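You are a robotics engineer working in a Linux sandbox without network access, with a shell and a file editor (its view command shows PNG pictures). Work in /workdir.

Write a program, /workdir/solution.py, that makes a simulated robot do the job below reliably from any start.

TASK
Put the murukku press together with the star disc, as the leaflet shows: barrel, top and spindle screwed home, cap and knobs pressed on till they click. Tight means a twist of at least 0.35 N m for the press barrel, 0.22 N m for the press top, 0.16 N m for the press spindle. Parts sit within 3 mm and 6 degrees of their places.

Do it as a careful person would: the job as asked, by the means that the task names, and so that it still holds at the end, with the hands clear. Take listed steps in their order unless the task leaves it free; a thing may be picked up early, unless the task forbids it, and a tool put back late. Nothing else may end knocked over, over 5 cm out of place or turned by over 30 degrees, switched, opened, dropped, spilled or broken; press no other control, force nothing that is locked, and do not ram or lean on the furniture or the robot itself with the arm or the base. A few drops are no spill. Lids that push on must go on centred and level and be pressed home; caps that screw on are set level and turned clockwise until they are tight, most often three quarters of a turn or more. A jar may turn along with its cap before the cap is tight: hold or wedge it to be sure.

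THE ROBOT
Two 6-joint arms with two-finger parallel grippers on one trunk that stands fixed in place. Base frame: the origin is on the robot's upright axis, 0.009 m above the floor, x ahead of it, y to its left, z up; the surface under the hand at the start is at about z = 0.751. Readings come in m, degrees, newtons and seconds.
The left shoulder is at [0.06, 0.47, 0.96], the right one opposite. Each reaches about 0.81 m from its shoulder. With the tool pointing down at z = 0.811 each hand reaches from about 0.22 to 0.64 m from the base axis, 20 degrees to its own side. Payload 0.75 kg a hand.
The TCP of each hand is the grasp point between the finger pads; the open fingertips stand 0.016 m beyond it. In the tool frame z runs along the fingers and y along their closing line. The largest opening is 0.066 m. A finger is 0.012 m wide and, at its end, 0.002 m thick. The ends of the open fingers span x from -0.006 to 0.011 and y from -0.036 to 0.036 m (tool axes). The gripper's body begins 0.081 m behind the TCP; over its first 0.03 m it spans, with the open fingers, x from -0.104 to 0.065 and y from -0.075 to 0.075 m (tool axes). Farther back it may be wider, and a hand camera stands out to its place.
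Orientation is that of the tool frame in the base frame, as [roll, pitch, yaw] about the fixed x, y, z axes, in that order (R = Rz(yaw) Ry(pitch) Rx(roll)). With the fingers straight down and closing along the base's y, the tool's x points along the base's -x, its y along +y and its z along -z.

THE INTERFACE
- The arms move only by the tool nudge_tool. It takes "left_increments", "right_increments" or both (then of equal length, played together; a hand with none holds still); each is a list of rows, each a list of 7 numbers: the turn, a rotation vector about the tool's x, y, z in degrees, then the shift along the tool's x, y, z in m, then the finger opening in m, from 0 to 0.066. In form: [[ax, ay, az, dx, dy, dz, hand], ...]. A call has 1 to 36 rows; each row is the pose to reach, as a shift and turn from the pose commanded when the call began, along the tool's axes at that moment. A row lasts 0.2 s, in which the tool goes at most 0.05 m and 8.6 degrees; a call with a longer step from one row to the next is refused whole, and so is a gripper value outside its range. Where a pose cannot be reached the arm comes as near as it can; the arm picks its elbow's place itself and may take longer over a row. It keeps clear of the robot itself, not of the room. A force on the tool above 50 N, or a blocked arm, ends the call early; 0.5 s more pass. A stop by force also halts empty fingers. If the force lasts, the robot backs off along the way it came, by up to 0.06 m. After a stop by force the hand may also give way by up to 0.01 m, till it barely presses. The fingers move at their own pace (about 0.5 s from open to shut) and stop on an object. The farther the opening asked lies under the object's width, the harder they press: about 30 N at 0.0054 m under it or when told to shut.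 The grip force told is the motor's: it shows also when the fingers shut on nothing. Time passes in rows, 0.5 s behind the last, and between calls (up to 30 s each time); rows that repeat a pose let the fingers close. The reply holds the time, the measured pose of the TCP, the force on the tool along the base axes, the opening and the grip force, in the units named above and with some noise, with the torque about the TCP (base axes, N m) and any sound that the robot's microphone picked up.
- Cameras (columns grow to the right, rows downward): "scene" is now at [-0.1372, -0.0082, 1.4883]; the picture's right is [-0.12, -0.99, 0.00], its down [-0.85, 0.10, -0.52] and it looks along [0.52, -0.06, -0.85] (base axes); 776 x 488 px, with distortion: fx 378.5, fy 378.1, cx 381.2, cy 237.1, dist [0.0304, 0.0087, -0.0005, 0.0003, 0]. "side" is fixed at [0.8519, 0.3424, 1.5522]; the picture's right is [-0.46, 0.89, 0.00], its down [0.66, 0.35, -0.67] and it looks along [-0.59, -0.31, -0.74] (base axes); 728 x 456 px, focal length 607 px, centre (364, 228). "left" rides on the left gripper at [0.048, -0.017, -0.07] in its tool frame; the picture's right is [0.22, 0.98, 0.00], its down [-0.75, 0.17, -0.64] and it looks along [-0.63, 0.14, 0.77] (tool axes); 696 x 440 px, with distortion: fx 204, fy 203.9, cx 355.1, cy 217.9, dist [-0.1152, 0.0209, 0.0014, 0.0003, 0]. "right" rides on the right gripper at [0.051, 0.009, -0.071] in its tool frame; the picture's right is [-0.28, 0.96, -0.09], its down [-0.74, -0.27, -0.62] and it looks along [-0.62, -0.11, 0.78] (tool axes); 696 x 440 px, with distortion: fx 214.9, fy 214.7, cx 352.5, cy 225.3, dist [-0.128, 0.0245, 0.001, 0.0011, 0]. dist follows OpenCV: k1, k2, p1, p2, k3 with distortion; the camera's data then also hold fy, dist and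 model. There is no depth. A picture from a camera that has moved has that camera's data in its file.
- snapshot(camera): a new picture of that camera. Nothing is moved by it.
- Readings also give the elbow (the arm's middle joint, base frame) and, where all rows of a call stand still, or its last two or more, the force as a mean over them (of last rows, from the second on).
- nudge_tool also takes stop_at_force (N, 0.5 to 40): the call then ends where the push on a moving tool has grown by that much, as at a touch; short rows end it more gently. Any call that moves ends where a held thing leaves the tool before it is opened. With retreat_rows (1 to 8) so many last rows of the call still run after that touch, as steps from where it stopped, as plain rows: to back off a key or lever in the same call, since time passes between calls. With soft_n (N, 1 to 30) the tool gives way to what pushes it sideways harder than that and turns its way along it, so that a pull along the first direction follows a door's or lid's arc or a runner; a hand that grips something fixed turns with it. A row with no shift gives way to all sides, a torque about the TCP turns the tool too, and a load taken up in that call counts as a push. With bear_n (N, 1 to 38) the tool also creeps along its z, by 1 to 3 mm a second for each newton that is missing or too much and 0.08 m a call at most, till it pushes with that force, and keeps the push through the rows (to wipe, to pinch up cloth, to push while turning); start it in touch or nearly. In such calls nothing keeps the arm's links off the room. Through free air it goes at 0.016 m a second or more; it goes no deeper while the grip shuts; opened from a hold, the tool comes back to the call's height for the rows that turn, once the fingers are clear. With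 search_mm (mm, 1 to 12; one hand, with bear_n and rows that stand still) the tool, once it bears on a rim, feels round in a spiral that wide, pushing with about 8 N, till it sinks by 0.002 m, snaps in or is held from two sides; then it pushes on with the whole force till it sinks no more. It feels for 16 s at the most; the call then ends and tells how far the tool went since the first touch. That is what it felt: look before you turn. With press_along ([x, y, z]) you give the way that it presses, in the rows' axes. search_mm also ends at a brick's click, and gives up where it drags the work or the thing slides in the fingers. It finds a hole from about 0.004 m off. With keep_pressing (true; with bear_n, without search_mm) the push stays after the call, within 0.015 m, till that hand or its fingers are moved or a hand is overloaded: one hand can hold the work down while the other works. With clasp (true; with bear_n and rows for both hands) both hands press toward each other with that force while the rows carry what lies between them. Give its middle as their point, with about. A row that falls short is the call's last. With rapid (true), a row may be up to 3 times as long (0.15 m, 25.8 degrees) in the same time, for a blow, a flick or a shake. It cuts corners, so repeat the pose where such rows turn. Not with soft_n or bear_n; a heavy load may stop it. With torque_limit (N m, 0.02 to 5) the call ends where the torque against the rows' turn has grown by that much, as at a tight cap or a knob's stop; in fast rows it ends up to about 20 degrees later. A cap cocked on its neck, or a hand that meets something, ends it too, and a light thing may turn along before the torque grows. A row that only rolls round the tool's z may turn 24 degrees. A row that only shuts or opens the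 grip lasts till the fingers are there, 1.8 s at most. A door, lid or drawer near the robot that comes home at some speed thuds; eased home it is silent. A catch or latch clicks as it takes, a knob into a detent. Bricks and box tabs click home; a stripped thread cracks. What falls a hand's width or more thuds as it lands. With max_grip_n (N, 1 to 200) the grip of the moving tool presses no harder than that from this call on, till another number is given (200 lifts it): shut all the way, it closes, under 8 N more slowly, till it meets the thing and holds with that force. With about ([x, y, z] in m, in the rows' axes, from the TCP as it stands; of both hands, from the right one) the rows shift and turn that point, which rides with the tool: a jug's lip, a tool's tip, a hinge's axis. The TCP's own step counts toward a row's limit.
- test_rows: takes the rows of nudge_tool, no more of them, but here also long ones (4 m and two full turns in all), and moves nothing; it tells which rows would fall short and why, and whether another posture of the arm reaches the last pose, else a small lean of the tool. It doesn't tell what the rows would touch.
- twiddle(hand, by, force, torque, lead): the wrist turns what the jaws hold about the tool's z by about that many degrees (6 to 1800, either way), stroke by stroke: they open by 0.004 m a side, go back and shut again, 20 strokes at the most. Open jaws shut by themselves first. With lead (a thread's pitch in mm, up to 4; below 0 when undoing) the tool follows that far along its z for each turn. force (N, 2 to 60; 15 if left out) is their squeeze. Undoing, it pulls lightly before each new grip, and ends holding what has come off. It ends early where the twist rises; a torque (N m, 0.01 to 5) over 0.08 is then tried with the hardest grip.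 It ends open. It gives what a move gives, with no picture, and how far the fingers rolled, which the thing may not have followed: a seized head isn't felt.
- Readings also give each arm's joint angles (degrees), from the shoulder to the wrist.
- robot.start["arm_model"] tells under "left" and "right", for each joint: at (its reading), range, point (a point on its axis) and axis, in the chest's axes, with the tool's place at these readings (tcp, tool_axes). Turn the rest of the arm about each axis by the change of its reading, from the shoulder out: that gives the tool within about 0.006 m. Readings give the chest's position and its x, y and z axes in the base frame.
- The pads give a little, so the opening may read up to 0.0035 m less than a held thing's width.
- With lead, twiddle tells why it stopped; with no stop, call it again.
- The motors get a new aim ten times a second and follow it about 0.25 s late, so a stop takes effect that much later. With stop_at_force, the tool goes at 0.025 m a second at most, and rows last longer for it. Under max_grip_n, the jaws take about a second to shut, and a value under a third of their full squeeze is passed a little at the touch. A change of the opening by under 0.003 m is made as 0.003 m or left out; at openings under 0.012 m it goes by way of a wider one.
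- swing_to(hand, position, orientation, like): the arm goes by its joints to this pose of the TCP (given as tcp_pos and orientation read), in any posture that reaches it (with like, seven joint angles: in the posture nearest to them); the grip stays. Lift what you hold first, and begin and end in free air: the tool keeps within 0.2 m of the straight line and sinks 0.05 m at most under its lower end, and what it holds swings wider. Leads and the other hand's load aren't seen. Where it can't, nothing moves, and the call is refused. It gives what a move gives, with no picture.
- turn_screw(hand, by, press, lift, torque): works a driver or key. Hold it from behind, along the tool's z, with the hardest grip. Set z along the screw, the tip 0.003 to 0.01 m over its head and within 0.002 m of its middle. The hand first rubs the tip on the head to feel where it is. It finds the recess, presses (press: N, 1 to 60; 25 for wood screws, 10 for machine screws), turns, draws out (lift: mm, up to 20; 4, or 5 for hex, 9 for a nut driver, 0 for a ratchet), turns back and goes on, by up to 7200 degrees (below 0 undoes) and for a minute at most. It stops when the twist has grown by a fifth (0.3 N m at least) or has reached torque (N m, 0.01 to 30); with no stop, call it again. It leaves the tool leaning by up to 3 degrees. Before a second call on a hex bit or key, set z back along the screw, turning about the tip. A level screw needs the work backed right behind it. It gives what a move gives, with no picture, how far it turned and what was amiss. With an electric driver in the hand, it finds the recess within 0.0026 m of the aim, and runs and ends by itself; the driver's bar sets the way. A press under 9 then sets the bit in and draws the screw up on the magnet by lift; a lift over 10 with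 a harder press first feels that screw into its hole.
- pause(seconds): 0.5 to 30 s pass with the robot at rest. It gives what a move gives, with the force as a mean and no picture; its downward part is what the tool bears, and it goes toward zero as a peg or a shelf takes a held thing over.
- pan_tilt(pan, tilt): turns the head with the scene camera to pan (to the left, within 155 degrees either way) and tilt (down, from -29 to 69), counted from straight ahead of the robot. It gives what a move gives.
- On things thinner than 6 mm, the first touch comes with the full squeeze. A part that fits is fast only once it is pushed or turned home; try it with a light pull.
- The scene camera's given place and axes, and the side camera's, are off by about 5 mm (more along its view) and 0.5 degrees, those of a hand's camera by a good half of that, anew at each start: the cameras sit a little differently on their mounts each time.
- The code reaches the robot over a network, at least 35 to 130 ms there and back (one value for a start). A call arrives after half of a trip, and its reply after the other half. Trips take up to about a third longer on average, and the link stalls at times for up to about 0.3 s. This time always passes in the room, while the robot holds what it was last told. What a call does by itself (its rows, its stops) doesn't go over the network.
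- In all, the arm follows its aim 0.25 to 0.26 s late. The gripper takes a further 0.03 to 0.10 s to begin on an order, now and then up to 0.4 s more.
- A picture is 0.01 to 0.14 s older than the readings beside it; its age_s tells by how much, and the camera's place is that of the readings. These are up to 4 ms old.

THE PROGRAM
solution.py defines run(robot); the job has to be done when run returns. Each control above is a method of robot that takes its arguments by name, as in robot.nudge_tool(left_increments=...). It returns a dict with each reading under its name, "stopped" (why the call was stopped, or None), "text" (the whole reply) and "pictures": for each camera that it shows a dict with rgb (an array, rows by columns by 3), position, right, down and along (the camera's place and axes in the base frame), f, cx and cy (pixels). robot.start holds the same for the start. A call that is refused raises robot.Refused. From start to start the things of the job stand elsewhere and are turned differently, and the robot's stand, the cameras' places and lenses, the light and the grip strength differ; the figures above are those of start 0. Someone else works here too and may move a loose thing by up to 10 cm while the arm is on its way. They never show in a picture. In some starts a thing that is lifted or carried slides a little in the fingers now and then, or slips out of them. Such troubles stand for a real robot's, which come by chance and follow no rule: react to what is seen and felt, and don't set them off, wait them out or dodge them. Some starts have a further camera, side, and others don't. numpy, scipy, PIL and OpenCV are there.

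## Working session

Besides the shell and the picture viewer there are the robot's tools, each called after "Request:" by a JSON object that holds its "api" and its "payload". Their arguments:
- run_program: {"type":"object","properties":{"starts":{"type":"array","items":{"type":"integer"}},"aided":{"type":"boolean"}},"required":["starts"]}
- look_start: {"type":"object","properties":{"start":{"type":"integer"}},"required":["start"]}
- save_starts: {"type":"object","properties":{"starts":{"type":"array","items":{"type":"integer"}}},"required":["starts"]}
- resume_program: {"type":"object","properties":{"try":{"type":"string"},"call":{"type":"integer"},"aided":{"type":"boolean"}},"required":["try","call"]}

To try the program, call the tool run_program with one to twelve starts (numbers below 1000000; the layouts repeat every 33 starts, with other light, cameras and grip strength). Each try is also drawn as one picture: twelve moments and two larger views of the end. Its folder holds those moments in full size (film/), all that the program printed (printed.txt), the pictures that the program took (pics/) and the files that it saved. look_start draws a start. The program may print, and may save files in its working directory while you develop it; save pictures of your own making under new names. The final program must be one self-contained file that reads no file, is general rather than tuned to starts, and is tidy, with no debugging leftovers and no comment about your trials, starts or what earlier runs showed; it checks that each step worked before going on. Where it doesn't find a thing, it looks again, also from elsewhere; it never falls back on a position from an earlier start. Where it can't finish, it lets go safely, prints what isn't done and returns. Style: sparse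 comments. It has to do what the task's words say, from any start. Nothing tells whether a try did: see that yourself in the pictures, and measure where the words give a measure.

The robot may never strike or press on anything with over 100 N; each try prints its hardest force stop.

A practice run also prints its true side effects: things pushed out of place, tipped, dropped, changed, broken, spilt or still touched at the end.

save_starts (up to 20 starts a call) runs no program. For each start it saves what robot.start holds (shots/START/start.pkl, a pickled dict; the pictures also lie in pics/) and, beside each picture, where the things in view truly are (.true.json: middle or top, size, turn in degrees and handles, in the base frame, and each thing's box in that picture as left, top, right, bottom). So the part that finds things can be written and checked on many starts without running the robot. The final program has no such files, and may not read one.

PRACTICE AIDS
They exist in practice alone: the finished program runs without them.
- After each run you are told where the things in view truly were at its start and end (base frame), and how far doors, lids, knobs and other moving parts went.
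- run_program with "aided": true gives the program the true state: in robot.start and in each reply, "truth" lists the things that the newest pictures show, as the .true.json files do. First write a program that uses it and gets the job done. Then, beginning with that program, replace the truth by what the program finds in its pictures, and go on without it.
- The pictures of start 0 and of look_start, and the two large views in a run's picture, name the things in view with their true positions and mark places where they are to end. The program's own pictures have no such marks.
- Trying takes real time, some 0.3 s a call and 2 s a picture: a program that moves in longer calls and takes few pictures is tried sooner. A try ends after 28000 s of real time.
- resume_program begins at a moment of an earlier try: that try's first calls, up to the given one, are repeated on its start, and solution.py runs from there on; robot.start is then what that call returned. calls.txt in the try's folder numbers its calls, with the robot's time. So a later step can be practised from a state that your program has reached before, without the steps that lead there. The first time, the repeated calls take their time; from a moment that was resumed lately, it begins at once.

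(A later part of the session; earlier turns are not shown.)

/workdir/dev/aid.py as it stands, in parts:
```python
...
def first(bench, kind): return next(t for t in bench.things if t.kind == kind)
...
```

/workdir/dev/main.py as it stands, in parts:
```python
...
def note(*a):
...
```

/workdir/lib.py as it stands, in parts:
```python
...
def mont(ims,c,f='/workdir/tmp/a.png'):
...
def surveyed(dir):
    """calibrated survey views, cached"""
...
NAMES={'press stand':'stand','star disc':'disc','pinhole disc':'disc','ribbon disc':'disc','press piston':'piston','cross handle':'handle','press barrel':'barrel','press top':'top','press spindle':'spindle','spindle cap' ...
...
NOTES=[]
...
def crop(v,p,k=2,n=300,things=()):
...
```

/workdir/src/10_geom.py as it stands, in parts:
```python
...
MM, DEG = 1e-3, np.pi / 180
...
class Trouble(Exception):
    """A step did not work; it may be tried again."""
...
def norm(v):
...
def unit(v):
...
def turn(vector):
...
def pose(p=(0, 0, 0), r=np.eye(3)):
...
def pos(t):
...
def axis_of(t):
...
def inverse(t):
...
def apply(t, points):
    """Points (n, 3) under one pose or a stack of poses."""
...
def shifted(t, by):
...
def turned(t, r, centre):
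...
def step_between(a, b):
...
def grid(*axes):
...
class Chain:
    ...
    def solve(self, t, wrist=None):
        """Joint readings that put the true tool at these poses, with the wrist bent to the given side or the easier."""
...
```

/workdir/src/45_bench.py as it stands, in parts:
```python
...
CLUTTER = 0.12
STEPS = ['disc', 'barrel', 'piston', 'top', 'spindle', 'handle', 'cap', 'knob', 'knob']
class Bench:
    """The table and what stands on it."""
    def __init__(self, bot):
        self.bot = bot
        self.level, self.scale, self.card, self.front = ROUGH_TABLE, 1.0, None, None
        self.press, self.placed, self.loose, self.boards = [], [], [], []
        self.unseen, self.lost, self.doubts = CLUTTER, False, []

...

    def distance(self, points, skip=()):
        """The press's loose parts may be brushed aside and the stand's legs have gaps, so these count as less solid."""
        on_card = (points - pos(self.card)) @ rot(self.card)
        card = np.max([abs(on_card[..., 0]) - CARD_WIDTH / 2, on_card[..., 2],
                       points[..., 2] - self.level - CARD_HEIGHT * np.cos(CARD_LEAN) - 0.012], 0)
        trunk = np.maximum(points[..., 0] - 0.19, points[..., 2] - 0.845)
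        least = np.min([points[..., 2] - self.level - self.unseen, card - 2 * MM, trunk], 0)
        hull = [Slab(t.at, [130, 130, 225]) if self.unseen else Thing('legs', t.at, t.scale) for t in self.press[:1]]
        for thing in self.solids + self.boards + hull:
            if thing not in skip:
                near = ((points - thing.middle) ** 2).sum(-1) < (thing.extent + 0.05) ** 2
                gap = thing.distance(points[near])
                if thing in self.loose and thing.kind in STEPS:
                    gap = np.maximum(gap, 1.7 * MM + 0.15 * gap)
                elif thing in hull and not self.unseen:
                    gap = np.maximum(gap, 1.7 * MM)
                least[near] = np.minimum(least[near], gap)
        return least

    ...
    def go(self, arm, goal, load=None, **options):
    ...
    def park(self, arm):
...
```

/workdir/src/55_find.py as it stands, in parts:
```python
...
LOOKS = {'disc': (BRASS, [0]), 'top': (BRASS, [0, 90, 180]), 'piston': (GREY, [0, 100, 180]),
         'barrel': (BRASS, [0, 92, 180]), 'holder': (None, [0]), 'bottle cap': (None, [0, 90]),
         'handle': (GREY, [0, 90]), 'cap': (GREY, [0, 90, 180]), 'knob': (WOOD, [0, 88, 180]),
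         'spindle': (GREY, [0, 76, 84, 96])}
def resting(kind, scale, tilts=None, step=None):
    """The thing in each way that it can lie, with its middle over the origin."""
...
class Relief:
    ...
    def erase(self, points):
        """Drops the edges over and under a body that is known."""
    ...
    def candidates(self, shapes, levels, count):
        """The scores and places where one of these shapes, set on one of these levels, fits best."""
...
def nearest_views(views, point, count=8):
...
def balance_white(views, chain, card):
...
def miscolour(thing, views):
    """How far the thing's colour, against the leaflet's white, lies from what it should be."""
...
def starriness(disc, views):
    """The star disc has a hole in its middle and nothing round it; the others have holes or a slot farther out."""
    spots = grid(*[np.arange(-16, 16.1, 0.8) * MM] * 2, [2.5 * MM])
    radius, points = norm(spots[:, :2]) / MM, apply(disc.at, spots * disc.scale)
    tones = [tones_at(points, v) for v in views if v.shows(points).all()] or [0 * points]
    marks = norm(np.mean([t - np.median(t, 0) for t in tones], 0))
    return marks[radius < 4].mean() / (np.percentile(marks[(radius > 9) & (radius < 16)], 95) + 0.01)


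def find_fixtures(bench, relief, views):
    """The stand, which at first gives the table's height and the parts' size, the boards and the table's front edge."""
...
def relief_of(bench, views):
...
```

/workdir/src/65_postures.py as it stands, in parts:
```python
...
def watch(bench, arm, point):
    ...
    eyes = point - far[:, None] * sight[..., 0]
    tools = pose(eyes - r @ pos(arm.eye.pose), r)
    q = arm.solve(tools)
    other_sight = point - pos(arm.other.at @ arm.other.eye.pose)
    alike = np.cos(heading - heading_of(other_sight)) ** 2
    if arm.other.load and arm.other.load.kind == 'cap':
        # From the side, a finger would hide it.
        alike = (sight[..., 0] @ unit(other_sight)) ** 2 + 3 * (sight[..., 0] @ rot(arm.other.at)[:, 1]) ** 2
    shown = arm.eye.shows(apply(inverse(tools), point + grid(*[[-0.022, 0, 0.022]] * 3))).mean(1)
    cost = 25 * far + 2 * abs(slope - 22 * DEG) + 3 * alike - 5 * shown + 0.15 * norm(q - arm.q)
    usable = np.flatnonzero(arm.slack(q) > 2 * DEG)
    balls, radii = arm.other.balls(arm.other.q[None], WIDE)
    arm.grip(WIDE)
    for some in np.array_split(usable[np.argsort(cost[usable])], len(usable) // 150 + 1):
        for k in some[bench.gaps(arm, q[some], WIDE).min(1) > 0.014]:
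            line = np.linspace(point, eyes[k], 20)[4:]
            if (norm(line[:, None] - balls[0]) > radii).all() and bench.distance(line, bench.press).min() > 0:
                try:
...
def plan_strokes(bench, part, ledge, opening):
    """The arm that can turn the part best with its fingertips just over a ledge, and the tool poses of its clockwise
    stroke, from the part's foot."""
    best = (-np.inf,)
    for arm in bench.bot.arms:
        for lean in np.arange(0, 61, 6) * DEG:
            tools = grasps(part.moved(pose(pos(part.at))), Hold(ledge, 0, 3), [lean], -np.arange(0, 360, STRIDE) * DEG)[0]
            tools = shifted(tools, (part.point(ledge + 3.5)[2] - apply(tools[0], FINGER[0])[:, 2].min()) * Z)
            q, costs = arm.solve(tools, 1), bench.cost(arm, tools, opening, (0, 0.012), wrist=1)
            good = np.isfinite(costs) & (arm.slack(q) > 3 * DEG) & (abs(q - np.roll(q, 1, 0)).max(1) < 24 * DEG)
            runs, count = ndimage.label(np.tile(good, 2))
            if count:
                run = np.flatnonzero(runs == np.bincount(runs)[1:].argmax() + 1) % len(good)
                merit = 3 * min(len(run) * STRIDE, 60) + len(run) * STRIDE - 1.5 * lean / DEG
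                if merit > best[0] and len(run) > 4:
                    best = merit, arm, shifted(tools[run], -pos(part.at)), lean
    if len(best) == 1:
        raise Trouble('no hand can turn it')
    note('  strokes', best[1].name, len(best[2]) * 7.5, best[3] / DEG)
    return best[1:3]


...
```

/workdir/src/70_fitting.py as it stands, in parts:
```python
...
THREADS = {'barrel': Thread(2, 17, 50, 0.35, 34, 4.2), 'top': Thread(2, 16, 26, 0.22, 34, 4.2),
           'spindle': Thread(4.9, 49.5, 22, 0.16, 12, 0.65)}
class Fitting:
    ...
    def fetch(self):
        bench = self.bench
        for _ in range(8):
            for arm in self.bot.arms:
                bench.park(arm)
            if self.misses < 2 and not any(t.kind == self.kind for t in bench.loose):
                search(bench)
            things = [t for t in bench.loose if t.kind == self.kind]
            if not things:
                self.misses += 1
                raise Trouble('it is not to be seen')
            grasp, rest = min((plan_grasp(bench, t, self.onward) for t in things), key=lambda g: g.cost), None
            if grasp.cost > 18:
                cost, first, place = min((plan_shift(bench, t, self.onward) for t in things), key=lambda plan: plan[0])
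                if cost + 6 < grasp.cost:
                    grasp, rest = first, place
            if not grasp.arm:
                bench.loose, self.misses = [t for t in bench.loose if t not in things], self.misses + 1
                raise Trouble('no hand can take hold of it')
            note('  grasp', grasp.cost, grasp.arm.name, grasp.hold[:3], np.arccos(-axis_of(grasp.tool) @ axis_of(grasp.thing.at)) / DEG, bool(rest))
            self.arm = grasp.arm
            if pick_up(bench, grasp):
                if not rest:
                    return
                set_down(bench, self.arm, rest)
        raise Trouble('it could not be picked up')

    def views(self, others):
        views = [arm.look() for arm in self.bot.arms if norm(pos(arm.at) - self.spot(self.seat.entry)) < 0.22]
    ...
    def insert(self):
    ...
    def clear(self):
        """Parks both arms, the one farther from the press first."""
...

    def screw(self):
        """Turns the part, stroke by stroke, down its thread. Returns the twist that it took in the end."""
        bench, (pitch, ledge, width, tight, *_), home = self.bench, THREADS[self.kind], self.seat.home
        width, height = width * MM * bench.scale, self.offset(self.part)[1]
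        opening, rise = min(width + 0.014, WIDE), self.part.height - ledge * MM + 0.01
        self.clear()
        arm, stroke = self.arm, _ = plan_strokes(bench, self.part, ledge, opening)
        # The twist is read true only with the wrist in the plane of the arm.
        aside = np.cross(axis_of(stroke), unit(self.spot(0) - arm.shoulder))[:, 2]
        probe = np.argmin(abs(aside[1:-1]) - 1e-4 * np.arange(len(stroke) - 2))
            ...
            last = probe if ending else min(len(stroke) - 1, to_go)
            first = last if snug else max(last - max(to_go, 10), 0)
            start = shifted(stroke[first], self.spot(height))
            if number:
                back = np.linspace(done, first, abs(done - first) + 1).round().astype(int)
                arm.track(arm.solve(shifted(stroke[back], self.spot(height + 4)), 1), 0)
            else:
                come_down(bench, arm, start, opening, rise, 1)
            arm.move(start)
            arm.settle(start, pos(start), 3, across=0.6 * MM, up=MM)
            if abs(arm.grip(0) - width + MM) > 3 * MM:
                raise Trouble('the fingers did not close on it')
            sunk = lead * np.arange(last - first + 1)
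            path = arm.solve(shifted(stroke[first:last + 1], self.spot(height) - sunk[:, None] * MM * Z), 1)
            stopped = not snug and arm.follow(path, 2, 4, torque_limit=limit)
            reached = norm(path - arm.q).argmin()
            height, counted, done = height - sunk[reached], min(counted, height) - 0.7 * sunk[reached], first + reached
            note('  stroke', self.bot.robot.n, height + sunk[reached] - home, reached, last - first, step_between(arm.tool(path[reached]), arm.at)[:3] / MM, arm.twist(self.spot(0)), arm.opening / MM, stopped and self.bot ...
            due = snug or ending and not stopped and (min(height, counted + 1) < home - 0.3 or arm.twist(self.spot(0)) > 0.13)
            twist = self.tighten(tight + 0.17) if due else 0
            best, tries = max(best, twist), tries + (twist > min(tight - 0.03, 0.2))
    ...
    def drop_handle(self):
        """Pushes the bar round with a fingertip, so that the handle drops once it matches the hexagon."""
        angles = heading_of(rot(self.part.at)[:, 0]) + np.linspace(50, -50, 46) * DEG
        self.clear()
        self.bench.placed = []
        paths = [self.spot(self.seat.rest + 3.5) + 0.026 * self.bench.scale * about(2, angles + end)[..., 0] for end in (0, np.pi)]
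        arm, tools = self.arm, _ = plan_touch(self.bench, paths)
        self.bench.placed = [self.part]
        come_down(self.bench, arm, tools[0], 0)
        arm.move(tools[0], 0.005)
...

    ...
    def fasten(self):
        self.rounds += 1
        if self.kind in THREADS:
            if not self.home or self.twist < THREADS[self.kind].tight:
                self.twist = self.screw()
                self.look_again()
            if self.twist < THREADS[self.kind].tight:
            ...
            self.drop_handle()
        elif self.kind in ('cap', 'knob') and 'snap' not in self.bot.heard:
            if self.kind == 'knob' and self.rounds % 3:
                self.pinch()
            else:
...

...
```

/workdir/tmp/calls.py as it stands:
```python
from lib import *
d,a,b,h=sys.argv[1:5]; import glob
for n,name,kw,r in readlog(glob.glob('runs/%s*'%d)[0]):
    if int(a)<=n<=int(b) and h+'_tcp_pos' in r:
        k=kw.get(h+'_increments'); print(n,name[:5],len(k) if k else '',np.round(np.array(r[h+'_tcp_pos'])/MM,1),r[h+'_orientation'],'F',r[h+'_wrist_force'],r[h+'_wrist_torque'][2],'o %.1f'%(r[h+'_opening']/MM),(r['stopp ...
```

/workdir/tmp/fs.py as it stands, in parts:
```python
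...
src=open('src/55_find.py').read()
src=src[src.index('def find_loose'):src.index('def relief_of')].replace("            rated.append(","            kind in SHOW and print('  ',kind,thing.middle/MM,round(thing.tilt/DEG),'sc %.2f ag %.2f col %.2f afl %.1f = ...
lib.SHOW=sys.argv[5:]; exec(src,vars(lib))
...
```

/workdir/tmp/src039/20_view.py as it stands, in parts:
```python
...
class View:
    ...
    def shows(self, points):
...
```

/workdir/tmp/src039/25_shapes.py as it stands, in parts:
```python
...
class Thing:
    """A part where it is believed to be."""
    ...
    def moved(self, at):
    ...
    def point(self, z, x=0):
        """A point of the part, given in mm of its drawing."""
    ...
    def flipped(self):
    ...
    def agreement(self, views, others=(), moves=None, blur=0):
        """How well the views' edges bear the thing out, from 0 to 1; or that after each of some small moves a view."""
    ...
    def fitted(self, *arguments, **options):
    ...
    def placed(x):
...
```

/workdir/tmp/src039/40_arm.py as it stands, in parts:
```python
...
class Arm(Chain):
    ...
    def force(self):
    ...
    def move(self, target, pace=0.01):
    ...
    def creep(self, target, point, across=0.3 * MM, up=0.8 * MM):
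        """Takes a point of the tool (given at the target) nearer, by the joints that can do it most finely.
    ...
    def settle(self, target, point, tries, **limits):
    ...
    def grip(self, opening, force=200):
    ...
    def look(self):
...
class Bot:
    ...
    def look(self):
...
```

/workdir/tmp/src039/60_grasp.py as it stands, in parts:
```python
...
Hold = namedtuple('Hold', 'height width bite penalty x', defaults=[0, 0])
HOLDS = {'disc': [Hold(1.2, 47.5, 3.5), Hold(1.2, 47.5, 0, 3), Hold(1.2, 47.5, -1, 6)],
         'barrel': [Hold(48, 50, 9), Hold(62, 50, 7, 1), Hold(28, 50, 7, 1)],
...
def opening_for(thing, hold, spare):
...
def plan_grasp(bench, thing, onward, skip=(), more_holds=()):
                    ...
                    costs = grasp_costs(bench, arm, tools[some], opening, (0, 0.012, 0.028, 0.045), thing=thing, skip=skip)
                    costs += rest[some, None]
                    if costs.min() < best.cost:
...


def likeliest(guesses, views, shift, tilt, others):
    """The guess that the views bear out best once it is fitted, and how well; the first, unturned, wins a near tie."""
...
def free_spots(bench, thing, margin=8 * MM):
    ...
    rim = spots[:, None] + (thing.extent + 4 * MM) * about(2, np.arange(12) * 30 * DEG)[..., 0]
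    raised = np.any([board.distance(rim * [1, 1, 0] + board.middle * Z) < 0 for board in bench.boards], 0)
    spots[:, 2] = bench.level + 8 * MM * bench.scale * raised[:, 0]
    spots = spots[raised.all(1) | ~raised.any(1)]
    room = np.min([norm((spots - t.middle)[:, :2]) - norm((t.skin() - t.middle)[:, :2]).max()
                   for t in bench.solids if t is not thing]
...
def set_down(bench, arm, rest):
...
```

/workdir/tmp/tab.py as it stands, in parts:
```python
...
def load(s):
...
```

```bash
cd /workdir && cat > tmp/e4.py <<'E'
from tmp.ed import *
# watch
sub('65',"""    shown = arm.eye.shows(apply(inverse(tools), point + grid(*[[-0.022, 0, 0.022]] * 3))).mean(1)
""","""    marks = np.array([point] + [apply(t.at, t.height * Z) for t in bench.placed[-1:]])[:, None] + grid(*[[-0.022, 0, 0.022]] * 3)
    shown = arm.eye.shows(apply(inverse(tools), marks.reshape(-1, 3))).mean(1)
""")
# screw
sub('70',"""            arm.move(start)
            arm.settle(start, pos(start), 3, across=0.6 * MM, up=MM)
            if abs(arm.grip(0) - width + MM) > 3 * MM:
                raise Trouble('the fingers did not close on it')
""","""            lift = self.take_hold(start, width, opening)
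            height, counted = height + lift, counted + lift
""")
sub('70',"""    def screw(self):
""","""    def take_hold(self, tool, width, opening):
        \"\"\"Grips the part, higher up if the fingers meet its ledge. Returns how much higher, in mm.\"\"\"
        for lift in (0, 2.5, 5, 7.5):
            target = shifted(tool, lift * MM * Z)
            self.arm.move(target)
            self.arm.settle(target, pos(target), 3, across=0.6 * MM, up=MM)
            if abs(self.arm.grip(0) - width + MM) < 3 * MM:
                return lift
            self.arm.grip(opening)
        raise Trouble('the fingers did not close on it')

    def screw(self):
""")
sub('70',"""        self.rounds += 1
        if self.kind in THREADS:
            if not self.home or self.twist < THREADS[self.kind].tight:
                self.twist = self.screw()
""","""        if self.kind in THREADS:
            if not self.home or self.twist < THREADS[self.kind].tight:
                self.twist, self.rounds = self.screw(), self.rounds + 1
""")
sub('70',"""'snap' not in self.bot.heard:
            if self.kind == 'knob' and""","""'snap' not in self.bot.heard:
            self.rounds += 1
            if self.kind == 'knob' and""")
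# bench
sub('45',"self.unseen, self.lost, self.doubts = CLUTTER, False, []","self.unseen, self.lost, self.snags, self.doubts = CLUTTER, False, [], []")
sub('45',"""    def distance(self, points, skip=()):
        \"\"\"The press's loose parts may be brushed aside and the stand's legs have gaps, so these count as less solid.\"\"\"
""","""    def ground(self, points, inset=0):
        \"\"\"The height of the table or the board under each point.\"\"\"
        raised = np.any([board.distance(points * [1, 1, 0] + board.middle * Z) < -inset for board in self.boards], 0)
        return self.level + 8 * MM * self.scale * raised

    def distance(self, points, skip=()):
        \"\"\"The ground may be touched, loose parts brushed aside and the stand's legs have gaps, so these are less solid.\"\"\"
""")
sub('45',"""        least = np.min([points[..., 2] - self.level - self.unseen, card - 2 * MM, trunk], 0)
""","""        ground = points[..., 2] - self.level - self.unseen
        for board in self.boards:
            low = ground < 0.05
            ground[low] = np.minimum(ground[low], board.distance(points[low]))
        least = np.min([np.maximum(ground, np.minimum(0.8 * MM + 0.12 * ground, ground + 3 * MM)), card - 2 * MM, trunk], 0)
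""")
sub('45',"for thing in self.solids + self.boards + hull:","for thing in self.solids + hull:")
sub('60',"""    raised = np.any([board.distance(rim * [1, 1, 0] + board.middle * Z) < 0 for board in bench.boards], 0)
    spots[:, 2] = bench.level + 8 * MM * bench.scale * raised[:, 0]
    spots = spots[raised.all(1) | ~raised.any(1)]
""","""    spots[:, 2] = bench.ground(spots)
    spots = spots[np.ptp(bench.ground(rim), axis=1) == 0]
""")
sub('60',"Hold(1.2, 47.5, 0, 3), Hold(1.2, 47.5, -1, 6)]","Hold(1.2, 47.5, 2, 3), Hold(1.2, 47.5, 0.5, 9)]")
sub('60',"""        for arm in bench.bot.arms:
            for spare, penalty""","""        tried = sum(5 * np.exp(-(((tools - g.tool) * [1.6, 1.6, 1.6, 60]) ** 2).sum((2, 3))) for g in bench.snags)
        for arm in bench.bot.arms:
            for spare, penalty""")
sub('60',"costs += rest[some, None]","costs += (rest[:, None] + tried)[some]")
fun('60','pick_up','''def back_off(bench, grasp, snagged):
    """Leaves the part where it is. A grasp that has snagged is shunned from then on."""
    grasp.arm.grip(grasp.opening)
    grasp.arm.move(shifted(grasp.tool, 0.045 * Z))
    bench.snags += [grasp] * int(snagged)
    return False


def pick_up(bench, grasp):
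    """Tells if the part was lifted; if it lay otherwise than was thought, another grasp is needed."""
    cost, thing, arm, hold, tool, opening = grasp
    bench.park(arm.other)
    arm.grip(opening + 0.01)
    bench.go(arm, arm.solve(shifted(tool, 0.045 * Z), arm.solve(tool)[4]))
    others, views, seen = [t for t in bench.solids if t is not thing], [], thing
    tilt = 0 if thing.kind != 'handle' and np.sin(thing.tilt) < 0.02 else np.array([1.5, 1.5, 5]) * DEG
    for rise in (0.022, 0.005):
        views.append(arm.look())
        guesses = [seen] + [seen.flipped()] * (thing.kind in ('barrel', 'spindle', 'knob'))
        seen, score = likeliest(guesses, views, np.array([4, 4, 0.3]) * MM, tilt, others)
        target, gone = seen.at @ inverse(thing.at) @ tool, score < 0.16
        bench.loose = [t for t in bench.loose if t in others] + [seen] * (not gone)
        if (gone or norm(seen.middle - thing.middle) > 4 * MM or axis_of(seen.at) @ axis_of(thing.at) < 0.98
                or bench.cost(arm, target[None], opening, (0, 0.012), seen)[0] > 1.5 * cost + 1.5):
            return back_off(bench, grasp, gone)
        arm.asked = opening
        arm.move(shifted(target, rise * Z))
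    for _ in range(5):
        if arm.creep(target, pos(target), 0.7 * MM, 0.7 * MM) or arm.force[2] > 14:
            break
    note('   at', step_between(target, arm.at)[:3] / MM, arm.force[2])
    if norm(pos(arm.at) - pos(target)) > 4.5 * MM:
        return back_off(bench, grasp, True)
    held = seen.moved(inverse(arm.at) @ seen.at)
    gripped = held.point(hold.height, hold.x)
    squared = turn(np.cross(axis_of(held.at), unit(axis_of(held.at) * [1, 0, 1])))
    held = held.moved(shifted(turned(held.at, squared, gripped), -gripped * Y))
    misfit = arm.grip(0) - opening_for(thing, hold, -1)
    note('   grip', misfit / MM)
    if abs(misfit) > 3 * MM:
        return back_off(bench, grasp, True)
    bench.loose.remove(seen)
    arm.load, arm.hold = held, hold
    arm.move(shifted(target, 0.045 * Z), 0.007)
    return True
''')
sub('70',"""            self.arm = grasp.arm
            if pick_up(bench, grasp):
                if not rest:
                    return
                set_down(bench, self.arm, rest)
""","""            self.arm = grasp.arm
            if pick_up(bench, grasp):
                if not rest:
                    return
                set_down(bench, self.arm, rest)
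            elif len(bench.snags) % 3 == 2 and bench.snags[-1] is grasp:
                bench.loose = [t for t in bench.loose if t.kind != self.kind]
""")
sub('70',"""        self.bench.placed = []
        self.clear()
        if self.kind == 'knob' and 'pop'""","""        self.bench.placed, self.bench.snags = [], []
        self.clear()
        if self.kind == 'knob' and 'pop'""")
fun('55','find_loose','''def rated(bench, relief, views, kind, count):
    """Where things of a kind may lie and the merit of each, the likeliest first."""
    heights, found = [0, 8, 17] if kind == 'disc' else [0, 8, 14] if kind in ('cap', 'knob') else [0, 8], []
    for score, thing in relief.candidates(resting(kind, bench.scale), bench.level + np.array(heights) * MM * bench.scale, count):
        near = nearest_views(views, thing.middle)
        level = kind != 'handle' and np.sin(thing.tilt) < 0.1
        thing = thing.fitted(near, 3 * MM, 0 if level else 5 * DEG, others=bench.solids)
        skin = thing.skin()
        gap = np.minimum(bench.distance(skin, bench.loose), skin[:, 2] - bench.ground(skin, 3.5 * MM)).min()
        afloat = max(gap - (11 if kind == 'disc' else 4) * MM, -gap - 4 * MM)
        merit = thing.agreement(near, bench.solids) + 0.6 * score - 1.5 * miscolour(thing, near)
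        found.append((merit - np.clip(afloat / (30 * MM), 0, 0.15), thing))
    return sorted(found, key=lambda pair: -pair[0] + 0.06 * sum(
        g.thing.kind == kind and norm(g.thing.middle - pair[1].middle) < 0.02 for g in bench.snags))


def find_loose(bench, relief, views):
    """What is not on the press yet, wherever and however it lies, the clearest first. Tells if all its parts were found."""
    wanted = STEPS[len(bench.press) - 1:]
    missing = wanted + ['disc', 'disc', 'holder', 'bottle cap']
    relief.erase(apply(bench.card, grid([-0.21, 0.21], [0, 0.5], [0])))
    relief.erase(apply(bench.front, grid([-0.2, -0.02], [-0.7, 0.7], [0])))
    stand, bench.loose = bench.press[0], []
    relief.erase(Thing('top', stand.at, 1.2 * stand.scale).skin())
    for extra, kind in product((0.22, 0), LOOKS):
        enough = extra + {'disc': 0.58, 'cap': 0.55, 'barrel': 0.36, 'spindle': 0.35}.get(kind, 0.41)
        for merit, thing in rated(bench, relief, views, kind, 6 + 4 * missing.count(kind)) if kind in missing else ():
            if all(norm(thing.middle - t.middle) > 0.016 and t.distance(thing.skin()).min() > -4 * MM for t in bench.loose):
                note(kind, merit) if kind in missing and not extra else 0
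                if kind not in missing or merit < enough:
                    break
                missing.remove(kind)
                bench.loose.append(thing)
                relief.erase(thing.skin())
    discs = sorted((t for t in bench.loose if t.kind == 'disc'), key=lambda t: -starriness(t, nearest_views(views, t.middle)))
    for disc in discs[wanted.count('disc'):]:
        disc.kind = 'spare disc'
    return not set(missing) & set(wanted)
''')
E
PYTHONPATH=. python tmp/e4.py; sed -i 's/^src=src\[src.index.*/src=src[src.index("def rated"):src.index("def find_loose")].replace("        found.append(","        kind in SHOW and merit>.3 and print(\\"  \\",kind,thing.middle\/MM,round(thing.tilt\/DEG),\\"sc %.2f ag %.2f col %.2f afl %.1f => %.2f\\"%(score,thing.agreement(near,bench.solids),miscolour(thing,near),afloat\/MM,merit))\\n        found.append(")/' tmp/fs.py; ./py tmp/fs.py 039_start37 953 954 1027 knob | cut -c1-200 | head -30;  rm -f runs/03[89]*/cal.pkl; (./py tmp/sv.py 039_start{15,19,3,8,10,12,13,14,18} 038_start10 > tmp/o1.txt 2>&1 & ./py tmp/sv.py 038_start{11,12,2,3,4,5,7,8,9} > tmp/o2.txt 2>&1; wait); cat tmp/o1.txt tmp/o2.txt
```

```text
   knob [423.56  67.78 767.86] 0 sc 0.50 ag 0.38 col 0.11 afl 9.7 => 0.52
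   knob [425.22  68.26 777.18] 180 sc 0.34 ag 0.34 col 0.11 afl 0.4 => 0.38
   knob [417.54  67.82 774.93] 98 sc 0.33 ag 0.27 col 0.10 afl -0.5 => 0.31
   knob [426.6   73.   777.68] 83 sc 0.32 ag 0.34 col 0.10 afl -3.3 => 0.38
   knob [ 535.95 -265.76  767.74] 90 sc 0.29 ag 0.24 col 0.00 afl 5.7 => 0.41
   knob [ 528.02 -275.64  778.6 ] 88 sc 0.26 ag 0.39 col 0.00 afl -2.6 => 0.55
   knob [384.57 170.68 765.08] 86 sc 0.25 ag 0.26 col 0.03 afl 8.0 => 0.37
   knob [423.56  67.78 767.86] 0 sc 0.50 ag 0.38 col 0.11 afl 9.7 => 0.52
   knob [425.22  68.26 777.18] 180 sc 0.34 ag 0.34 col 0.11 afl 0.4 => 0.38
   knob [417.54  67.82 774.93] 98 sc 0.33 ag 0.27 col 0.10 afl -0.5 => 0.31
   knob [426.6   73.   777.68] 83 sc 0.32 ag 0.34 col 0.10 afl -3.3 => 0.38
   knob [ 535.95 -265.76  767.74] 90 sc 0.29 ag 0.24 col 0.00 afl 5.7 => 0.41
   knob [ 528.02 -275.64  778.6 ] 88 sc 0.26 ag 0.39 col 0.00 afl -2.6 => 0.55
   knob [384.57 170.68 765.08] 86 sc 0.25 ag 0.26 col 0.03 afl 8.0 => 0.37
True
spare disc [434.2  -13.64 777.67] 0
spare disc [415.22 149.63 778.44] 0
holder [ 644.06 -245.18  780.11] 0
bottle cap [ 730.66 -600.48  773.32] 93
knob [ 528.02 -275.64  778.6 ] 88
[array([470.53,  70.98, 761.85]), array([ 540.88, -356.81,  761.85])]
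[('wooden knob', [0.527, -0.109, 0.992], 0), ('wooden knob', [0.525, -0.276, 0.784], 90)]
039_start15 False [('holder', 0.53), ('handle', 0.57), ('cap', 0.48), ('knob', 0.5), ('spindle', 0.44)] [('knob', 6, 87, 90), ('spindle', 5, 77, 74)]
039_start19 True [('cap', 0.66), ('spindle', 0.41)] [('spare disc', 6, 0, 0), ('disc', 7, 0, 0), ('spare disc', 7, 0, 0), ('top', 7, 0, 0), ('piston', 6, 0, 0), ('barrel', 6, 93, 93), ('handle', 10, 2, 0), ('knob', 9, 89, 90), ('knob', 9, 89, 90), ('cap', 8, 0, 0), ('spindle', 10, 96, 95)]
039_start3 True [('spindle', 0.49)] [('disc', 9, 0, 0), ('spare disc', 10, 0, 0), ('spare disc', 8, 0, 0), ('top', 9, 0, 0), ('piston', 9, 0, 0), ('barrel', 11, 93, 93), ('handle', 8, 3, 0), ('cap', 7, 0, 0), ('knob', 6, 82, 82), ('knob', 6, 180, 180), ('spindle', 7, 83, 84)]
039_start8 True [('disc', 0.64), ('spindle', 0.46)] [('spare disc', 101, 0, 0)]
039_start10 True [('bottle cap', 0.62), ('spindle', 0.44)] [('spare disc', 4, 0, 0), ('spare disc', 4, 0, 0), ('top', 5, 0, 0), ('piston', 4, 0, 0), ('barrel', 4, 93, 93), ('handle', 7, 1, 0), ('cap', 7, 0, 0), ('knob', 6, 90, 90), ('knob', 7, 89, 90)]
039_start12 True [('cap', 0.62), ('spindle', 0.52)] [('handle', 4, 9, 11), ('knob', 6, 89, 90), ('knob', 6, 89, 90), ('cap', 5, 0, 0)]
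039_start13 True [('disc', 0.68), ('spindle', 0.48)] [('spare disc', 6, 0, 0), ('disc', 6, 0, 0), ('top', 6, 0, 0), ('piston', 5, 0, 0), ('barrel', 6, 93, 93), ('handle', 4, 0, 0), ('cap', 5, 0, 0), ('knob', 5, 88, 90), ('knob', 5, 90, 90), ('spare disc', 6, 0, 0), ('spindle', 5, 83, 84)]
039_start14 True [('disc', 0.65), ('barrel', 0.57)] [('disc', 4, 0, 0), ('top', 4, 0, 0), ('handle', 4, 1, 0), ('knob', 4, 89, 90), ('knob', 5, 89, 90), ('spindle', 4, 81, 84), ('spare disc', 4, 0, 0)]
039_start18 False [('disc', 0.57)] [('spare disc', 7, 0, 0), ('disc', 8, 0, 0), ('top', 9, 0, 0), ('piston', 8, 0, 0), ('barrel', 10, 94, 93), ('handle', 12, 0, 0), ('cap', 10, 0, 0), ('knob', 7, 80, 82), ('knob', 8, 90, 90), ('spindle', 11, 99, 95)]
038_start10 True [('spindle', 0.52)] [('spare disc', 5, 0, 0), ('top', 5, 0, 0), ('piston', 4, 0, 0), ('barrel', 5, 93, 93), ('handle', 7, 2, 0), ('cap', 7, 0, 0), ('knob', 6, 89, 90), ('knob', 7, 88, 90), ('spindle', 7, 83, 84)]
038_start11 True [('disc', 0.7), ('barrel', 0.39), ('bottle cap', 0.55), ('knob', 0.58)] [('knob', 4, 90, 90), ('spindle', 5, 96, 94), ('spare disc', 5, 0, 0), ('knob', 4, 90, 90)]
038_start12 True [('cap', 0.66)] [('disc', 5, 0, 0), ('spare disc', 4, 0, 0), ('spare disc', 5, 0, 0), ('handle', 6, 10, 11), ('knob', 6, 89, 90), ('knob', 7, 88, 90), ('spindle', 8, 80, 84), ('cap', 5, 0, 0)]
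038_start2 True [('knob', 0.57)] [('spare disc', 8, 0, 0), ('disc', 7, 0, 0), ('spare disc', 6, 0, 0), ('top', 8, 0, 0), ('piston', 8, 0, 0), ('barrel', 9, 93, 93), ('handle', 5, 1, 0), ('cap', 6, 0, 0), ('knob', 7, 89, 90), ('spindle', 5, 84, 84), ('knob', 5, 89, 90)]
038_start3 True [('spindle', 0.48)] [('disc', 9, 0, 0), ('spare disc', 10, 0, 0), ('spare disc', 8, 0, 0), ('top', 10, 0, 0), ('piston', 10, 0, 0), ('barrel', 11, 93, 93), ('handle', 8, 3, 0), ('cap', 8, 0, 0), ('knob', 6, 81, 82), ('knob', 6, 180, 180), ('spindle', 8, 83, 84)]
038_start4 True [('spindle', 0.53)] []
038_start5 True [('barrel', 0.46), ('handle', 0.6), ('spindle', 0.47)] [('spare disc', 8, 0, 0), ('disc', 8, 0, 0), ('spare disc', 6, 0, 0), ('top', 8, 0, 0), ('piston', 6, 0, 0), ('cap', 7, 0, 0), ('knob', 7, 89, 90), ('knob', 7, 104, 107), ('barrel', 8, 93, 93), ('handle', 6, 1, 0), ('spindle', 6, 85, 84)]
038_start7 True [('barrel', 0.48)] [('top', 4, 0, 0), ('piston', 4, 0, 0), ('barrel', 4, 88, 85)]
038_start8 True [('disc', 0.72), ('spindle', 0.54)] []
038_start9 True [('handle', 0.61)] []
```

```bash
cd /workdir && cat > tmp/d3.py <<'E'
from lib import *
ims=[]
for d in sys.argv[1:]:
    V,ch,card,r=surveyed('runs/'+d)
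    b=Bench(None); b.card=card; b.unseen=0
    for c in ch.values(): balance_white(V[1:],c,b.card)
    rel=relief_of(b,V[1:]); find_fixtures(b,rel,V[1:])
    T={t['name']:t for v in V for t in v.truth or []}; off=b.press[0].middle-T['press stand']['centre']
    for k in('star disc','ribbon disc','pinhole disc'):
        t=Thing('disc',pose(T[k]['centre']+off-1.2*MM*Z),b.scale); near=nearest_views(V[1:],t.middle); t=t.fitted(near,3*MM,others=b.press)
        print(d,k,t.middle/MM,np.array([t.agreement([v],b.press) for v in near]),''.join(v.chain.name[0] for v in near),round(starriness(t,near),2))
        if t.agreement(near,b.press)<.55: ims+=[crop(v,t.middle,1.7,170,[t]) for v in near[:6]]
mont(ims,6)
E
./py tmp/d3.py 039_start18 039_start8
```

```text
039_start18 star disc [376.99 111.39 774.42] [0.52 0.63 0.54 0.62 0.7  0.67 0.53 0.67] llllllll 6.62
039_start18 ribbon disc [376.22  43.22 780.59] [0.22 0.32 0.32 0.25 0.4  0.36 0.36 0.31] llllllll 0.45
039_start18 pinhole disc [372.24 185.98 775.13] [0.58 0.59 0.52 0.68 0.62 0.65 0.71 0.68] llllllll 0.09
039_start8 star disc [361.6   91.65 769.12] [0.75 0.72 0.73 0.74 0.71 0.72 0.74 0.71] llllllll 4.67
039_start8 ribbon disc [348.64  20.88 775.24] [0.36 0.39 0.31 0.23 0.32 0.36 0.39 0.31] llllllll 0.49
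039_start8 pinhole disc [375.31 170.42 769.36] [0.72 0.76 0.73 0.75 0.75 0.68 0.75 0.74] llllllll 0.14
```

View /workdir/tmp/a.png

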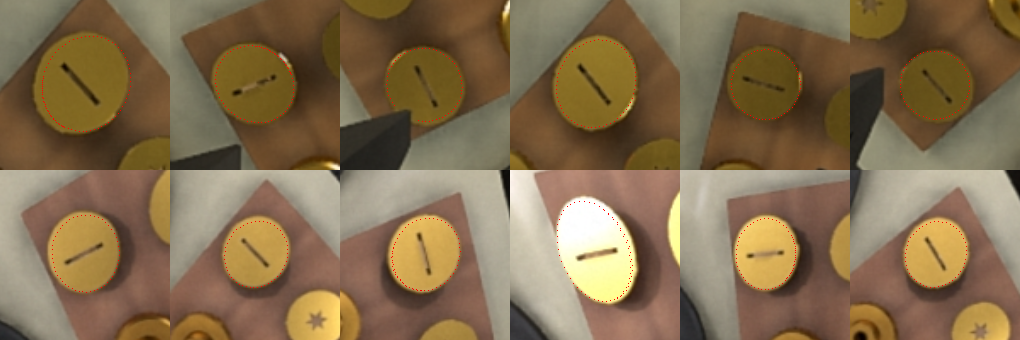

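```bash
cd /workdir && python - <<'E'
import sys; sys.path.insert(0,'/workdir')
from tmp.tab import load
for s in range(20):
    T={t['name']:t for t in load(s)}; print(s,[round(T[k+' disc']['size'][0]*1000) for k in('star','ribbon','pinhole')],end=' ')
print(set(t['name'] for s in range(20) for t in load(s)))
E
cat > tmp/e5.py <<'E'
from tmp.ed import *
sub('55',"""    for score, thing in relief.candidates(resting(kind, bench.scale), bench.level + np.array(heights) * MM * bench.scale, count):
""","""    shapes = [thing for size in ([1, 1.1] if kind == 'disc' else [1]) for thing in resting(kind, size * bench.scale)]
    for score, thing in relief.candidates(shapes, bench.level + np.array(heights) * MM * bench.scale, count):
""")
sub('55',"""    discs = sorted((t for t in bench.loose if t.kind == 'disc'), key=lambda t: -starriness(t, nearest_views(views, t.middle)))
    for disc in discs[wanted.count('disc'):]:
        disc.kind = 'spare disc'
    return not set(missing) & set(wanted)
""","""    stars = {t: starriness(t, nearest_views(views, t.middle)) for t in bench.loose if t.kind == 'disc'}
    note('stars', list(stars.values()))
    for disc in stars:
        if 'disc' not in wanted or stars[disc] < max(1.2, *stars.values()):
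            disc.kind = 'spare disc'
    return sum(t.kind in wanted for t in bench.loose) == len(wanted)
""")
E
PYTHONPATH=. python tmp/e5.py; cat > tmp/sv.py <<'E'
from lib import *
for d in sys.argv[1:]:
    V,ch,card,r=surveyed('runs/'+d)
    b=Bench(None); b.card=card; b.unseen=0
    for c in ch.values(): balance_white(V[1:],c,b.card)
    rel=relief_of(b,V[1:]); NOTES.clear()
    find_fixtures(b,rel,V[1:]); ok=find_loose(b,rel,V[1:])
    T={}; bad=[]
    for v in V:
        for t in v.truth or []:
            if t['name'] in NAMES: T.setdefault(NAMES[t['name']],[]).append(t)
    off=b.press[0].middle-T['stand'][0]['centre']
    for t in b.loose:
        k='disc' if t.kind=='spare disc' else t.kind
        if k in T:
            c=min(T[k],key=lambda x:norm(t.middle-x['centre'])); e=norm(t.middle-off-c['centre'])
            if e>.006 or (t.kind=='disc')!=(c['name']=='star disc') or abs(t.tilt/DEG-c['tilt'])>6: bad.append((t.kind,round(e/MM),round(t.tilt/DEG),c['tilt']))
    print(d,ok,*['%s %s'%(a,np.round(m,2)) for a,m in NOTES],bad,flush=True)
E
(./py tmp/sv.py 039_start{19,3,8,10,12,13,14,18,37,40} > tmp/o1.txt 2>&1 & ./py tmp/sv.py 038_start{11,12,2,3,4,5,7,8,9} 039_start49 > tmp/o2.txt 2>&1; wait); cat tmp/o1.txt tmp/o2.txt
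```

```text
0 [48, 45, 48] 1 [51, 49, 51] 2 [47, 46, 47] 3 [48, 50, 48] 4 [49, 48, 49] 5 [45, 47, 45] 6 [48, 44, 48] 7 [47, 47, 47] 8 [48, 52, 48] 9 [48, 46, 48] 10 [47, 49, 47] 11 [52, 47, 52] 12 [49, 49, 49] 13 [47, 50, 47] 14 [47, 50, 47] 15 [46, 47, 46] 16 [50, 49, 50] 17 [46, 45, 46] 18 [47, 51, 47] 19 [48, 49, 48] {'star disc', 'murukku leaflet', 'press top', 'big kneading bowl', 'spindle cap', 'cross handle', 'press piston', 'press barrel', 'press spindle', 'press stand', 'disc board', 'wooden knob', 'pinhole disc', 'ribbon disc', 'spindle board'}
039_start19 True cap 0.66 spindle 0.41 stars [0.17 3.3  0.75] []
039_start3 True spindle 0.49 stars [4.35 0.14 0.77] []
039_start8 True spindle 0.46 stars [0.14 0.8  4.71] []
039_start10 True bottle cap 0.62 spindle 0.44 stars [0.16 5.32 1.21] [('spindle', 3, 94, 84)]
039_start12 True cap 0.62 spindle 0.52 stars [0.15 7.34 0.68] []
039_start13 True spindle 0.48 stars [0.15 1.79 1.05] []
039_start14 True barrel 0.57 stars [0.19 6.41 0.67] []
039_start18 True stars [0.61 0.09 6.55] []
039_start37 True stars [0.15 4.03 0.93] []
039_start40 True barrel 0.54 knob 0.62 stars [0.13 4.39 0.59] []
038_start11 True disc 0.7 barrel 0.39 bottle cap 0.55 knob 0.58 stars [4.79 0.23 0.86] []
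038_start12 True cap 0.66 stars [5.12 0.15 0.63] []
038_start2 True knob 0.57 stars [0.17 6.71 1.1 ] []
038_start3 True spindle 0.48 stars [5.19 0.16 0.61] []
038_start4 True spindle 0.53 stars [5.66 0.15 1.61] []
038_start5 True barrel 0.46 handle 0.6 spindle 0.47 stars [0.13 3.78 0.68] []
038_start7 True barrel 0.48 stars [7.9  0.17 0.56] []
038_start8 True spindle 0.54 stars [0.16 7.01 0.65] []
038_start9 True handle 0.61 stars [5.96 0.17 1.1 ] []
039_start49 True knob 0.57 stars [4.52 0.18 0.92] []
```

```bash
cd /workdir && cat > tmp/e6.py <<'E'
from tmp.ed import *
sub('55',"([1, 1.1] if kind == 'disc' else [1])","([0.93, 1, 1.07] if kind == 'disc' else [1])")
sub('55',"0 if level else 5 * DEG, others=bench.solids)","0 if level else 5 * DEG, others=bench.solids, growth=0.03 * (kind == 'disc'))")
sub('55',"""    marks = norm(np.mean([t - np.median(t, 0) for t in tones], 0))
    return marks[radius < 4].mean() / (np.percentile(marks[(radius > 9) & (radius < 16)], 95) + 0.01)""","""    marks = norm(np.median([t - np.median(t, 0) for t in tones], 0))
    return marks[radius < 4].mean() / (np.percentile(marks[(radius > 8.5) & (radius < 12)], 98) + 0.01)""")
sub('55',"np.arange(-16, 16.1, 0.8)","np.arange(-12, 12.1, 0.6)")
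sub('55',"max(1.2, *stars.values())","max(1, *stars.values())")
E
PYTHONPATH=. python tmp/e6.py; sed -i 's/bad,flush=True/bad,["%.3f"%(t.scale\/b.scale) for t in b.loose if t.kind=="disc"],flush=True/' tmp/sv.py
(./py tmp/sv.py 039_start{19,3,8,10,12,13,14,18,37,40} > tmp/o1.txt 2>&1 & ./py tmp/sv.py 038_start{11,12,2,3,4,5,7,8,9} 039_start49 > tmp/o2.txt 2>&1; wait); cat tmp/o1.txt tmp/o2.txt | sed 's/True.*stars//'
```

```text
039_start19  [0.33 3.3  0.47] [] ['0.991']
039_start3  [3.84 0.68 0.19] [] ['0.991']
039_start8  [0.19 0.32 5.  ] [] ['0.991']
039_start10  [0.42 0.33 4.69] [('spindle', 3, 94, 84)] ['0.995']
039_start12  [0.49 4.23 0.23] [] ['0.987']
039_start13  [0.45 0.16 2.47] [] ['0.987']
039_start14  [0.51 5.88 0.23] [] ['0.992']
039_start18  [0.27 4.75 0.17] [] ['0.996']
039_start37  [0.37 0.33 3.75] [] ['0.992']
039_start40  [0.2  2.78 0.18] [] ['0.991']
038_start11  [4.99 0.45 0.35] [] ['0.993']
038_start12  [3.97 0.49 0.18] [] ['0.989']
038_start2  [0.43 6.65 0.37] [] ['0.991']
038_start3  [3.58 0.55 0.15] [] ['0.992']
038_start4  [0.33 4.79 0.82] [] ['0.988']
038_start5  [0.21 0.33 1.65] [] ['0.992']
038_start7  [4.09 0.53 0.18] [] ['0.992']
038_start8  [0.37 0.21 4.55] [] ['0.988']
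038_start9  [4.78 0.37 0.67] [] ['0.992']
039_start49  [4.17 0.29 0.55] [] ['0.993']
```

```bash
cd /workdir && cat dev/main.py dev/rec.py mk.sh; ls dev; grep -l "held thing left" runs/0[23]*/out.txt | while read f; do echo $f $(awk '/====/{k=$2} /held thing left|slipped/{if($1=="TROUBLE")printf "%s@%s ",k,$2}' $f); done
```

```text
_B = []
_N = {'stand': 'press stand', 'disc': 'star disc', 'piston': 'press piston', 'handle': 'cross handle', 'barrel': 'press barrel', 'top': 'press top', 'spindle': 'press spindle', 'cap': 'spindle cap', 'knob': 'wooden knob'}
def note(*a):
    b = _B[0]; T = b.bot.robot.truth; x = []
    if T and a[0].strip() in ('load', 'INSPECT', 'TIGHT', 'TROUBLE', 'stroke'):
        st = [t for t in T if t['name'] == 'press stand']; k = STEPS[min(len(b.press) - 1, 8)]; ps = [t for t in T if t['name'] == _N[k]]
        if st and ps:
            p = max(ps, key=lambda t: t['centre'][2]); x = ['T', np.int32(np.round((np.array(p['centre']) - st[0]['centre']) / MM)), 'y%d t%d' % (p['yaw'], p['tilt']), 'S', np.int32(np.round(np.array(st[0]['centre'][:2]) / MM)), 'y%d' % st[0]['yaw']]
    say(*[np.round(v, 1) if isinstance(v, np.ndarray) else v for v in a], *x)
def _key(r): return 'mark_%d_%d_%d.pkl' % (r['clock'], r['left_tcp_pos'][2] * 1e3, r['right_tcp_pos'][2] * 1e3)
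def mark(b, name):
    r = b.bot.call('pause', seconds=.5); tt = lambda l: [(t.kind, t.at, t.scale) for t in l]
    _pk.dump((r['clock'], r['left_tcp_pos'] + r['right_tcp_pos'], b.level, b.scale, b.card, b.front, tt(b.press), tt(b.loose), [(x.at, x.half * 2 / MM) for x in b.boards],
              [{k: getattr(a, k) for k in ('errors', 'askew', 'aim', 'bias', 'going', 'asked', 'white', 'parked')} | {'eye': vars(a.eye) | {'chain': None}} for a in b.bot.arms],
              {k: b.bot.robot.start[k] for k in ('arm_model', 'pictures', 'chest position')}), open('mark_%d.pkl' % b.bot.robot.n, 'wb'))
def restore(robot):
    import glob
    S = [_pk.load(open(f, 'rb')) for f in glob.glob('/workdir/runs/%s*/mark_*.pkl' % open('/workdir/tmp/from').read().strip())]; r = robot.start
    S = min(S, key=lambda s: abs(s[0] - r['clock']) + 1e3 * norm(np.subtract(s[1], r['left_tcp_pos'] + r['right_tcp_pos']))); say('resumed', S[0], r['clock'])
    r.update(S[-1]); b = Bench(Bot(robot)); b.level, b.scale, b.card, b.front = S[2:6]; b.unseen = 0
    b.press, b.loose = [[Thing(*t) for t in l] for l in S[6:8]]; b.boards = [Slab(*x) for x in S[8]]
    for a, d in zip(b.bot.arms, S[9]): vars(a.eye).update(d.pop('eye')); vars(a).update(d)
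    return b
_T0 = _time.time()
cv2.setNumThreads(1)
import fcntl as _fc
_relief, _loose, _lock = relief_of, find_loose, []
def relief_of(*a):
    try:
        _lock.clear(); _lock.append(open('/workdir/src/' + ('10_geom.py', '15_hand.py', '20_view.py')[_os.getpid() % 3])); _fc.flock(_lock[0], _fc.LOCK_EX)
    except OSError as e: say('nolock', e)
    return _relief(*a)
def find_loose(*a):
    r = _loose(*a); _lock.clear(); a[1].grain = None; say('FOUND', r, a[0].bot.robot.n); return r
def run(robot):
    robot = Rec(robot)
    try:
        if robot.start['clock'] > 1: bench = restore(robot); _B.append(bench)
        else: bench = Bench(Bot(robot)); _B.append(bench); survey(bench); mark(bench, 'survey')
        for kind in STEPS[len(bench.press) - 1:]:
            say('====', kind); Fitting(bench, kind).carry_out(); mark(bench, kind)
        say('ALL DONE')
    except Exception:
        say(*[l for l in _tb.format_exc().split('\n') if '~' not in l and '^' not in l][-5:])

import pickle as _pk, os as _os, traceback as _tb, time as _time
np.set_printoptions(precision=2, suppress=True, linewidth=220)
class Rec:
    def __init__(s, robot):
        s._r = robot; s.Refused = robot.Refused; s.start = dict(robot.start); s.n = 0; s.f = open('log.pkl', 'wb'); s.truth = {}
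        s._log('start', {}, s.start)
    def _log(s, name, kw, rep):
        r = dict(rep); r['pictures'] = {c: {k: v for k, v in p.items() if k != 'rgb'} for c, p in (rep.get('pictures') or {}).items()}
        if rep.get('truth'): s.truth = rep['truth']
        _pk.dump((s.n, name, kw, r), s.f); s.f.flush()
    def __getattr__(s, name):
        def f(**kw):
            assert s.n < 2200; s.n += 1; rep = getattr(s._r, name)(**kw); s._log(name, kw, rep); return rep
        return f
_out = open('out.txt', 'w')
def _fmt(x): return "%.3g" % x if isinstance(x, (float, np.floating)) else "(" + " ".join(map(_fmt, x)) + ")" if isinstance(x, (tuple, list)) else str(x)
def say(*a): print(*map(_fmt, a), file=_out, flush=True)
#!/bin/sh
cd /workdir && cat src/[0-9]*.py dev/rec.py "$@" > solution.py && python -m py_compile solution.py
aid.py
e1.py
e10.py
e2.py
e3.py
e4.py
e5.py
e6.py
e7.py
e8.py
e9.py
f1.py
f2.py
f3.py
main.py
rec.py
s1.py
runs/024_start2/out.txt
runs/033_start6/out.txt handle@91
runs/037_start16/out.txt top@352
runs/037_start6/out.txt spindle@450
runs/038_start9/out.txt piston@316
runs/039_start37/out.txt spindle@503 knob@1043
runs/039_start40/out.txt handle@568 handle@671
```

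```bash
cd /workdir && for x in "033_start6 91" "037_start16 352" "037_start6 450" "038_start9 316" "039_start40 568"; do set -- $x; for h in left right; do ./py tmp/calls.py $1 $(($2-1)) $2 $h | grep -B1 "held" | cut -c1-140 | grep -v "o 6[56]"; done; done
```

```text
90 nudge  [ 299.8  499.6 1080.7] [-180.0, 0.0, -180.0] F [6.6, 0.6, 2.4] 0.0 o 25.0  
91 nudge  [ 299.8  499.6 1080.7] [-180.0, 0.0, -180.0] F [2.3, 0.0, 2.7] -0.01 o 25.0 row 9 (right hand): the held thing left the tool; 
90 nudge 2 [ 446.6 -372.3  771.9] [177.3, 29.5, 97.3] F [2.6, 0.9, 4.7] -0.12 o 21.4  
91 nudge 9 [ 447.7 -373.5  815.8] [177.4, 29.6, 97.0] F [-1.2, -0.5, 1.3] 0.01 o 0.0 row 9 (right hand): the held thing left the tool; 
351 nudge 9 [551.   86.8 865.3] [177.3, 52.0, 173.7] F [0.9, -2.2, -8.3] -0.26 o 26.2  
352 swing  [543.5  82.4 883.3] [177.7, 52.0, 165.1] F [-6.7, 7.6, 2.0] -0.09 o 0.0 ft hand): the held thing left the tool; the comma 
449 nudge  [ 299.7  499.6 1080.4] [-180.0, 0.3, 180.0] F [7.6, 0.5, 4.2] -0.01 o 39.8  
450 nudge  [ 299.7  499.7 1080.4] [-180.0, 0.3, 180.0] F [-0.5, -0.8, -0.7] 0.02 o 39.8 row 6 (right hand): the held thing left the tool; 
449 nudge 2 [ 335.4 -152.6  777.2] [-178.6, -35.2, 174.3] F [-4.5, -4.1, 3.2] 0.11 o 21.2  
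450 nudge 9 [ 334.  -152.4  809.3] [-178.5, -35.4, 174.2] F [2.2, 1.2, -0.1] 0.05 o 0.0 row 6 (right hand): the held thing left the tool; 
315 nudge 9 [510.6 368.3 876.5] [176.8, 40.9, -138.3] F [0.6, -0.9, -6.1] -0.08 o 18.7  
316 swing  [551.1 207.5 932. ] [175.9, 39.3, -168.8] F [11.1, -8.5, -1.8] -0.15 o 0.0 ft hand): the held thing left the tool; the comma 
315 nudge  [ 300.4 -501.1 1080.6] [179.9, 0.1, 180.0] F [7.5, -0.6, 3.5] 0.0 o 64.1  
316 swing  [ 300.3 -501.2 1080.7] [179.9, 0.1, 180.0] F [2.6, -0.4, 2.8] 0.02 o 64.1 ft hand): the held thing left the tool; the comma 
567 nudge 2 [ 409.9 -420.   778.2] [-179.2, 16.1, 94.6] F [-2.2, -0.9, 4.5] 0.01 o 20.9  
568 nudge 9 [ 410.7 -419.5  824.6] [-179.4, 15.8, 94.5] F [0.5, -0.3, -0.2] -0.03 o 0.0 row 9 (right hand): the held thing left the tool; 
```

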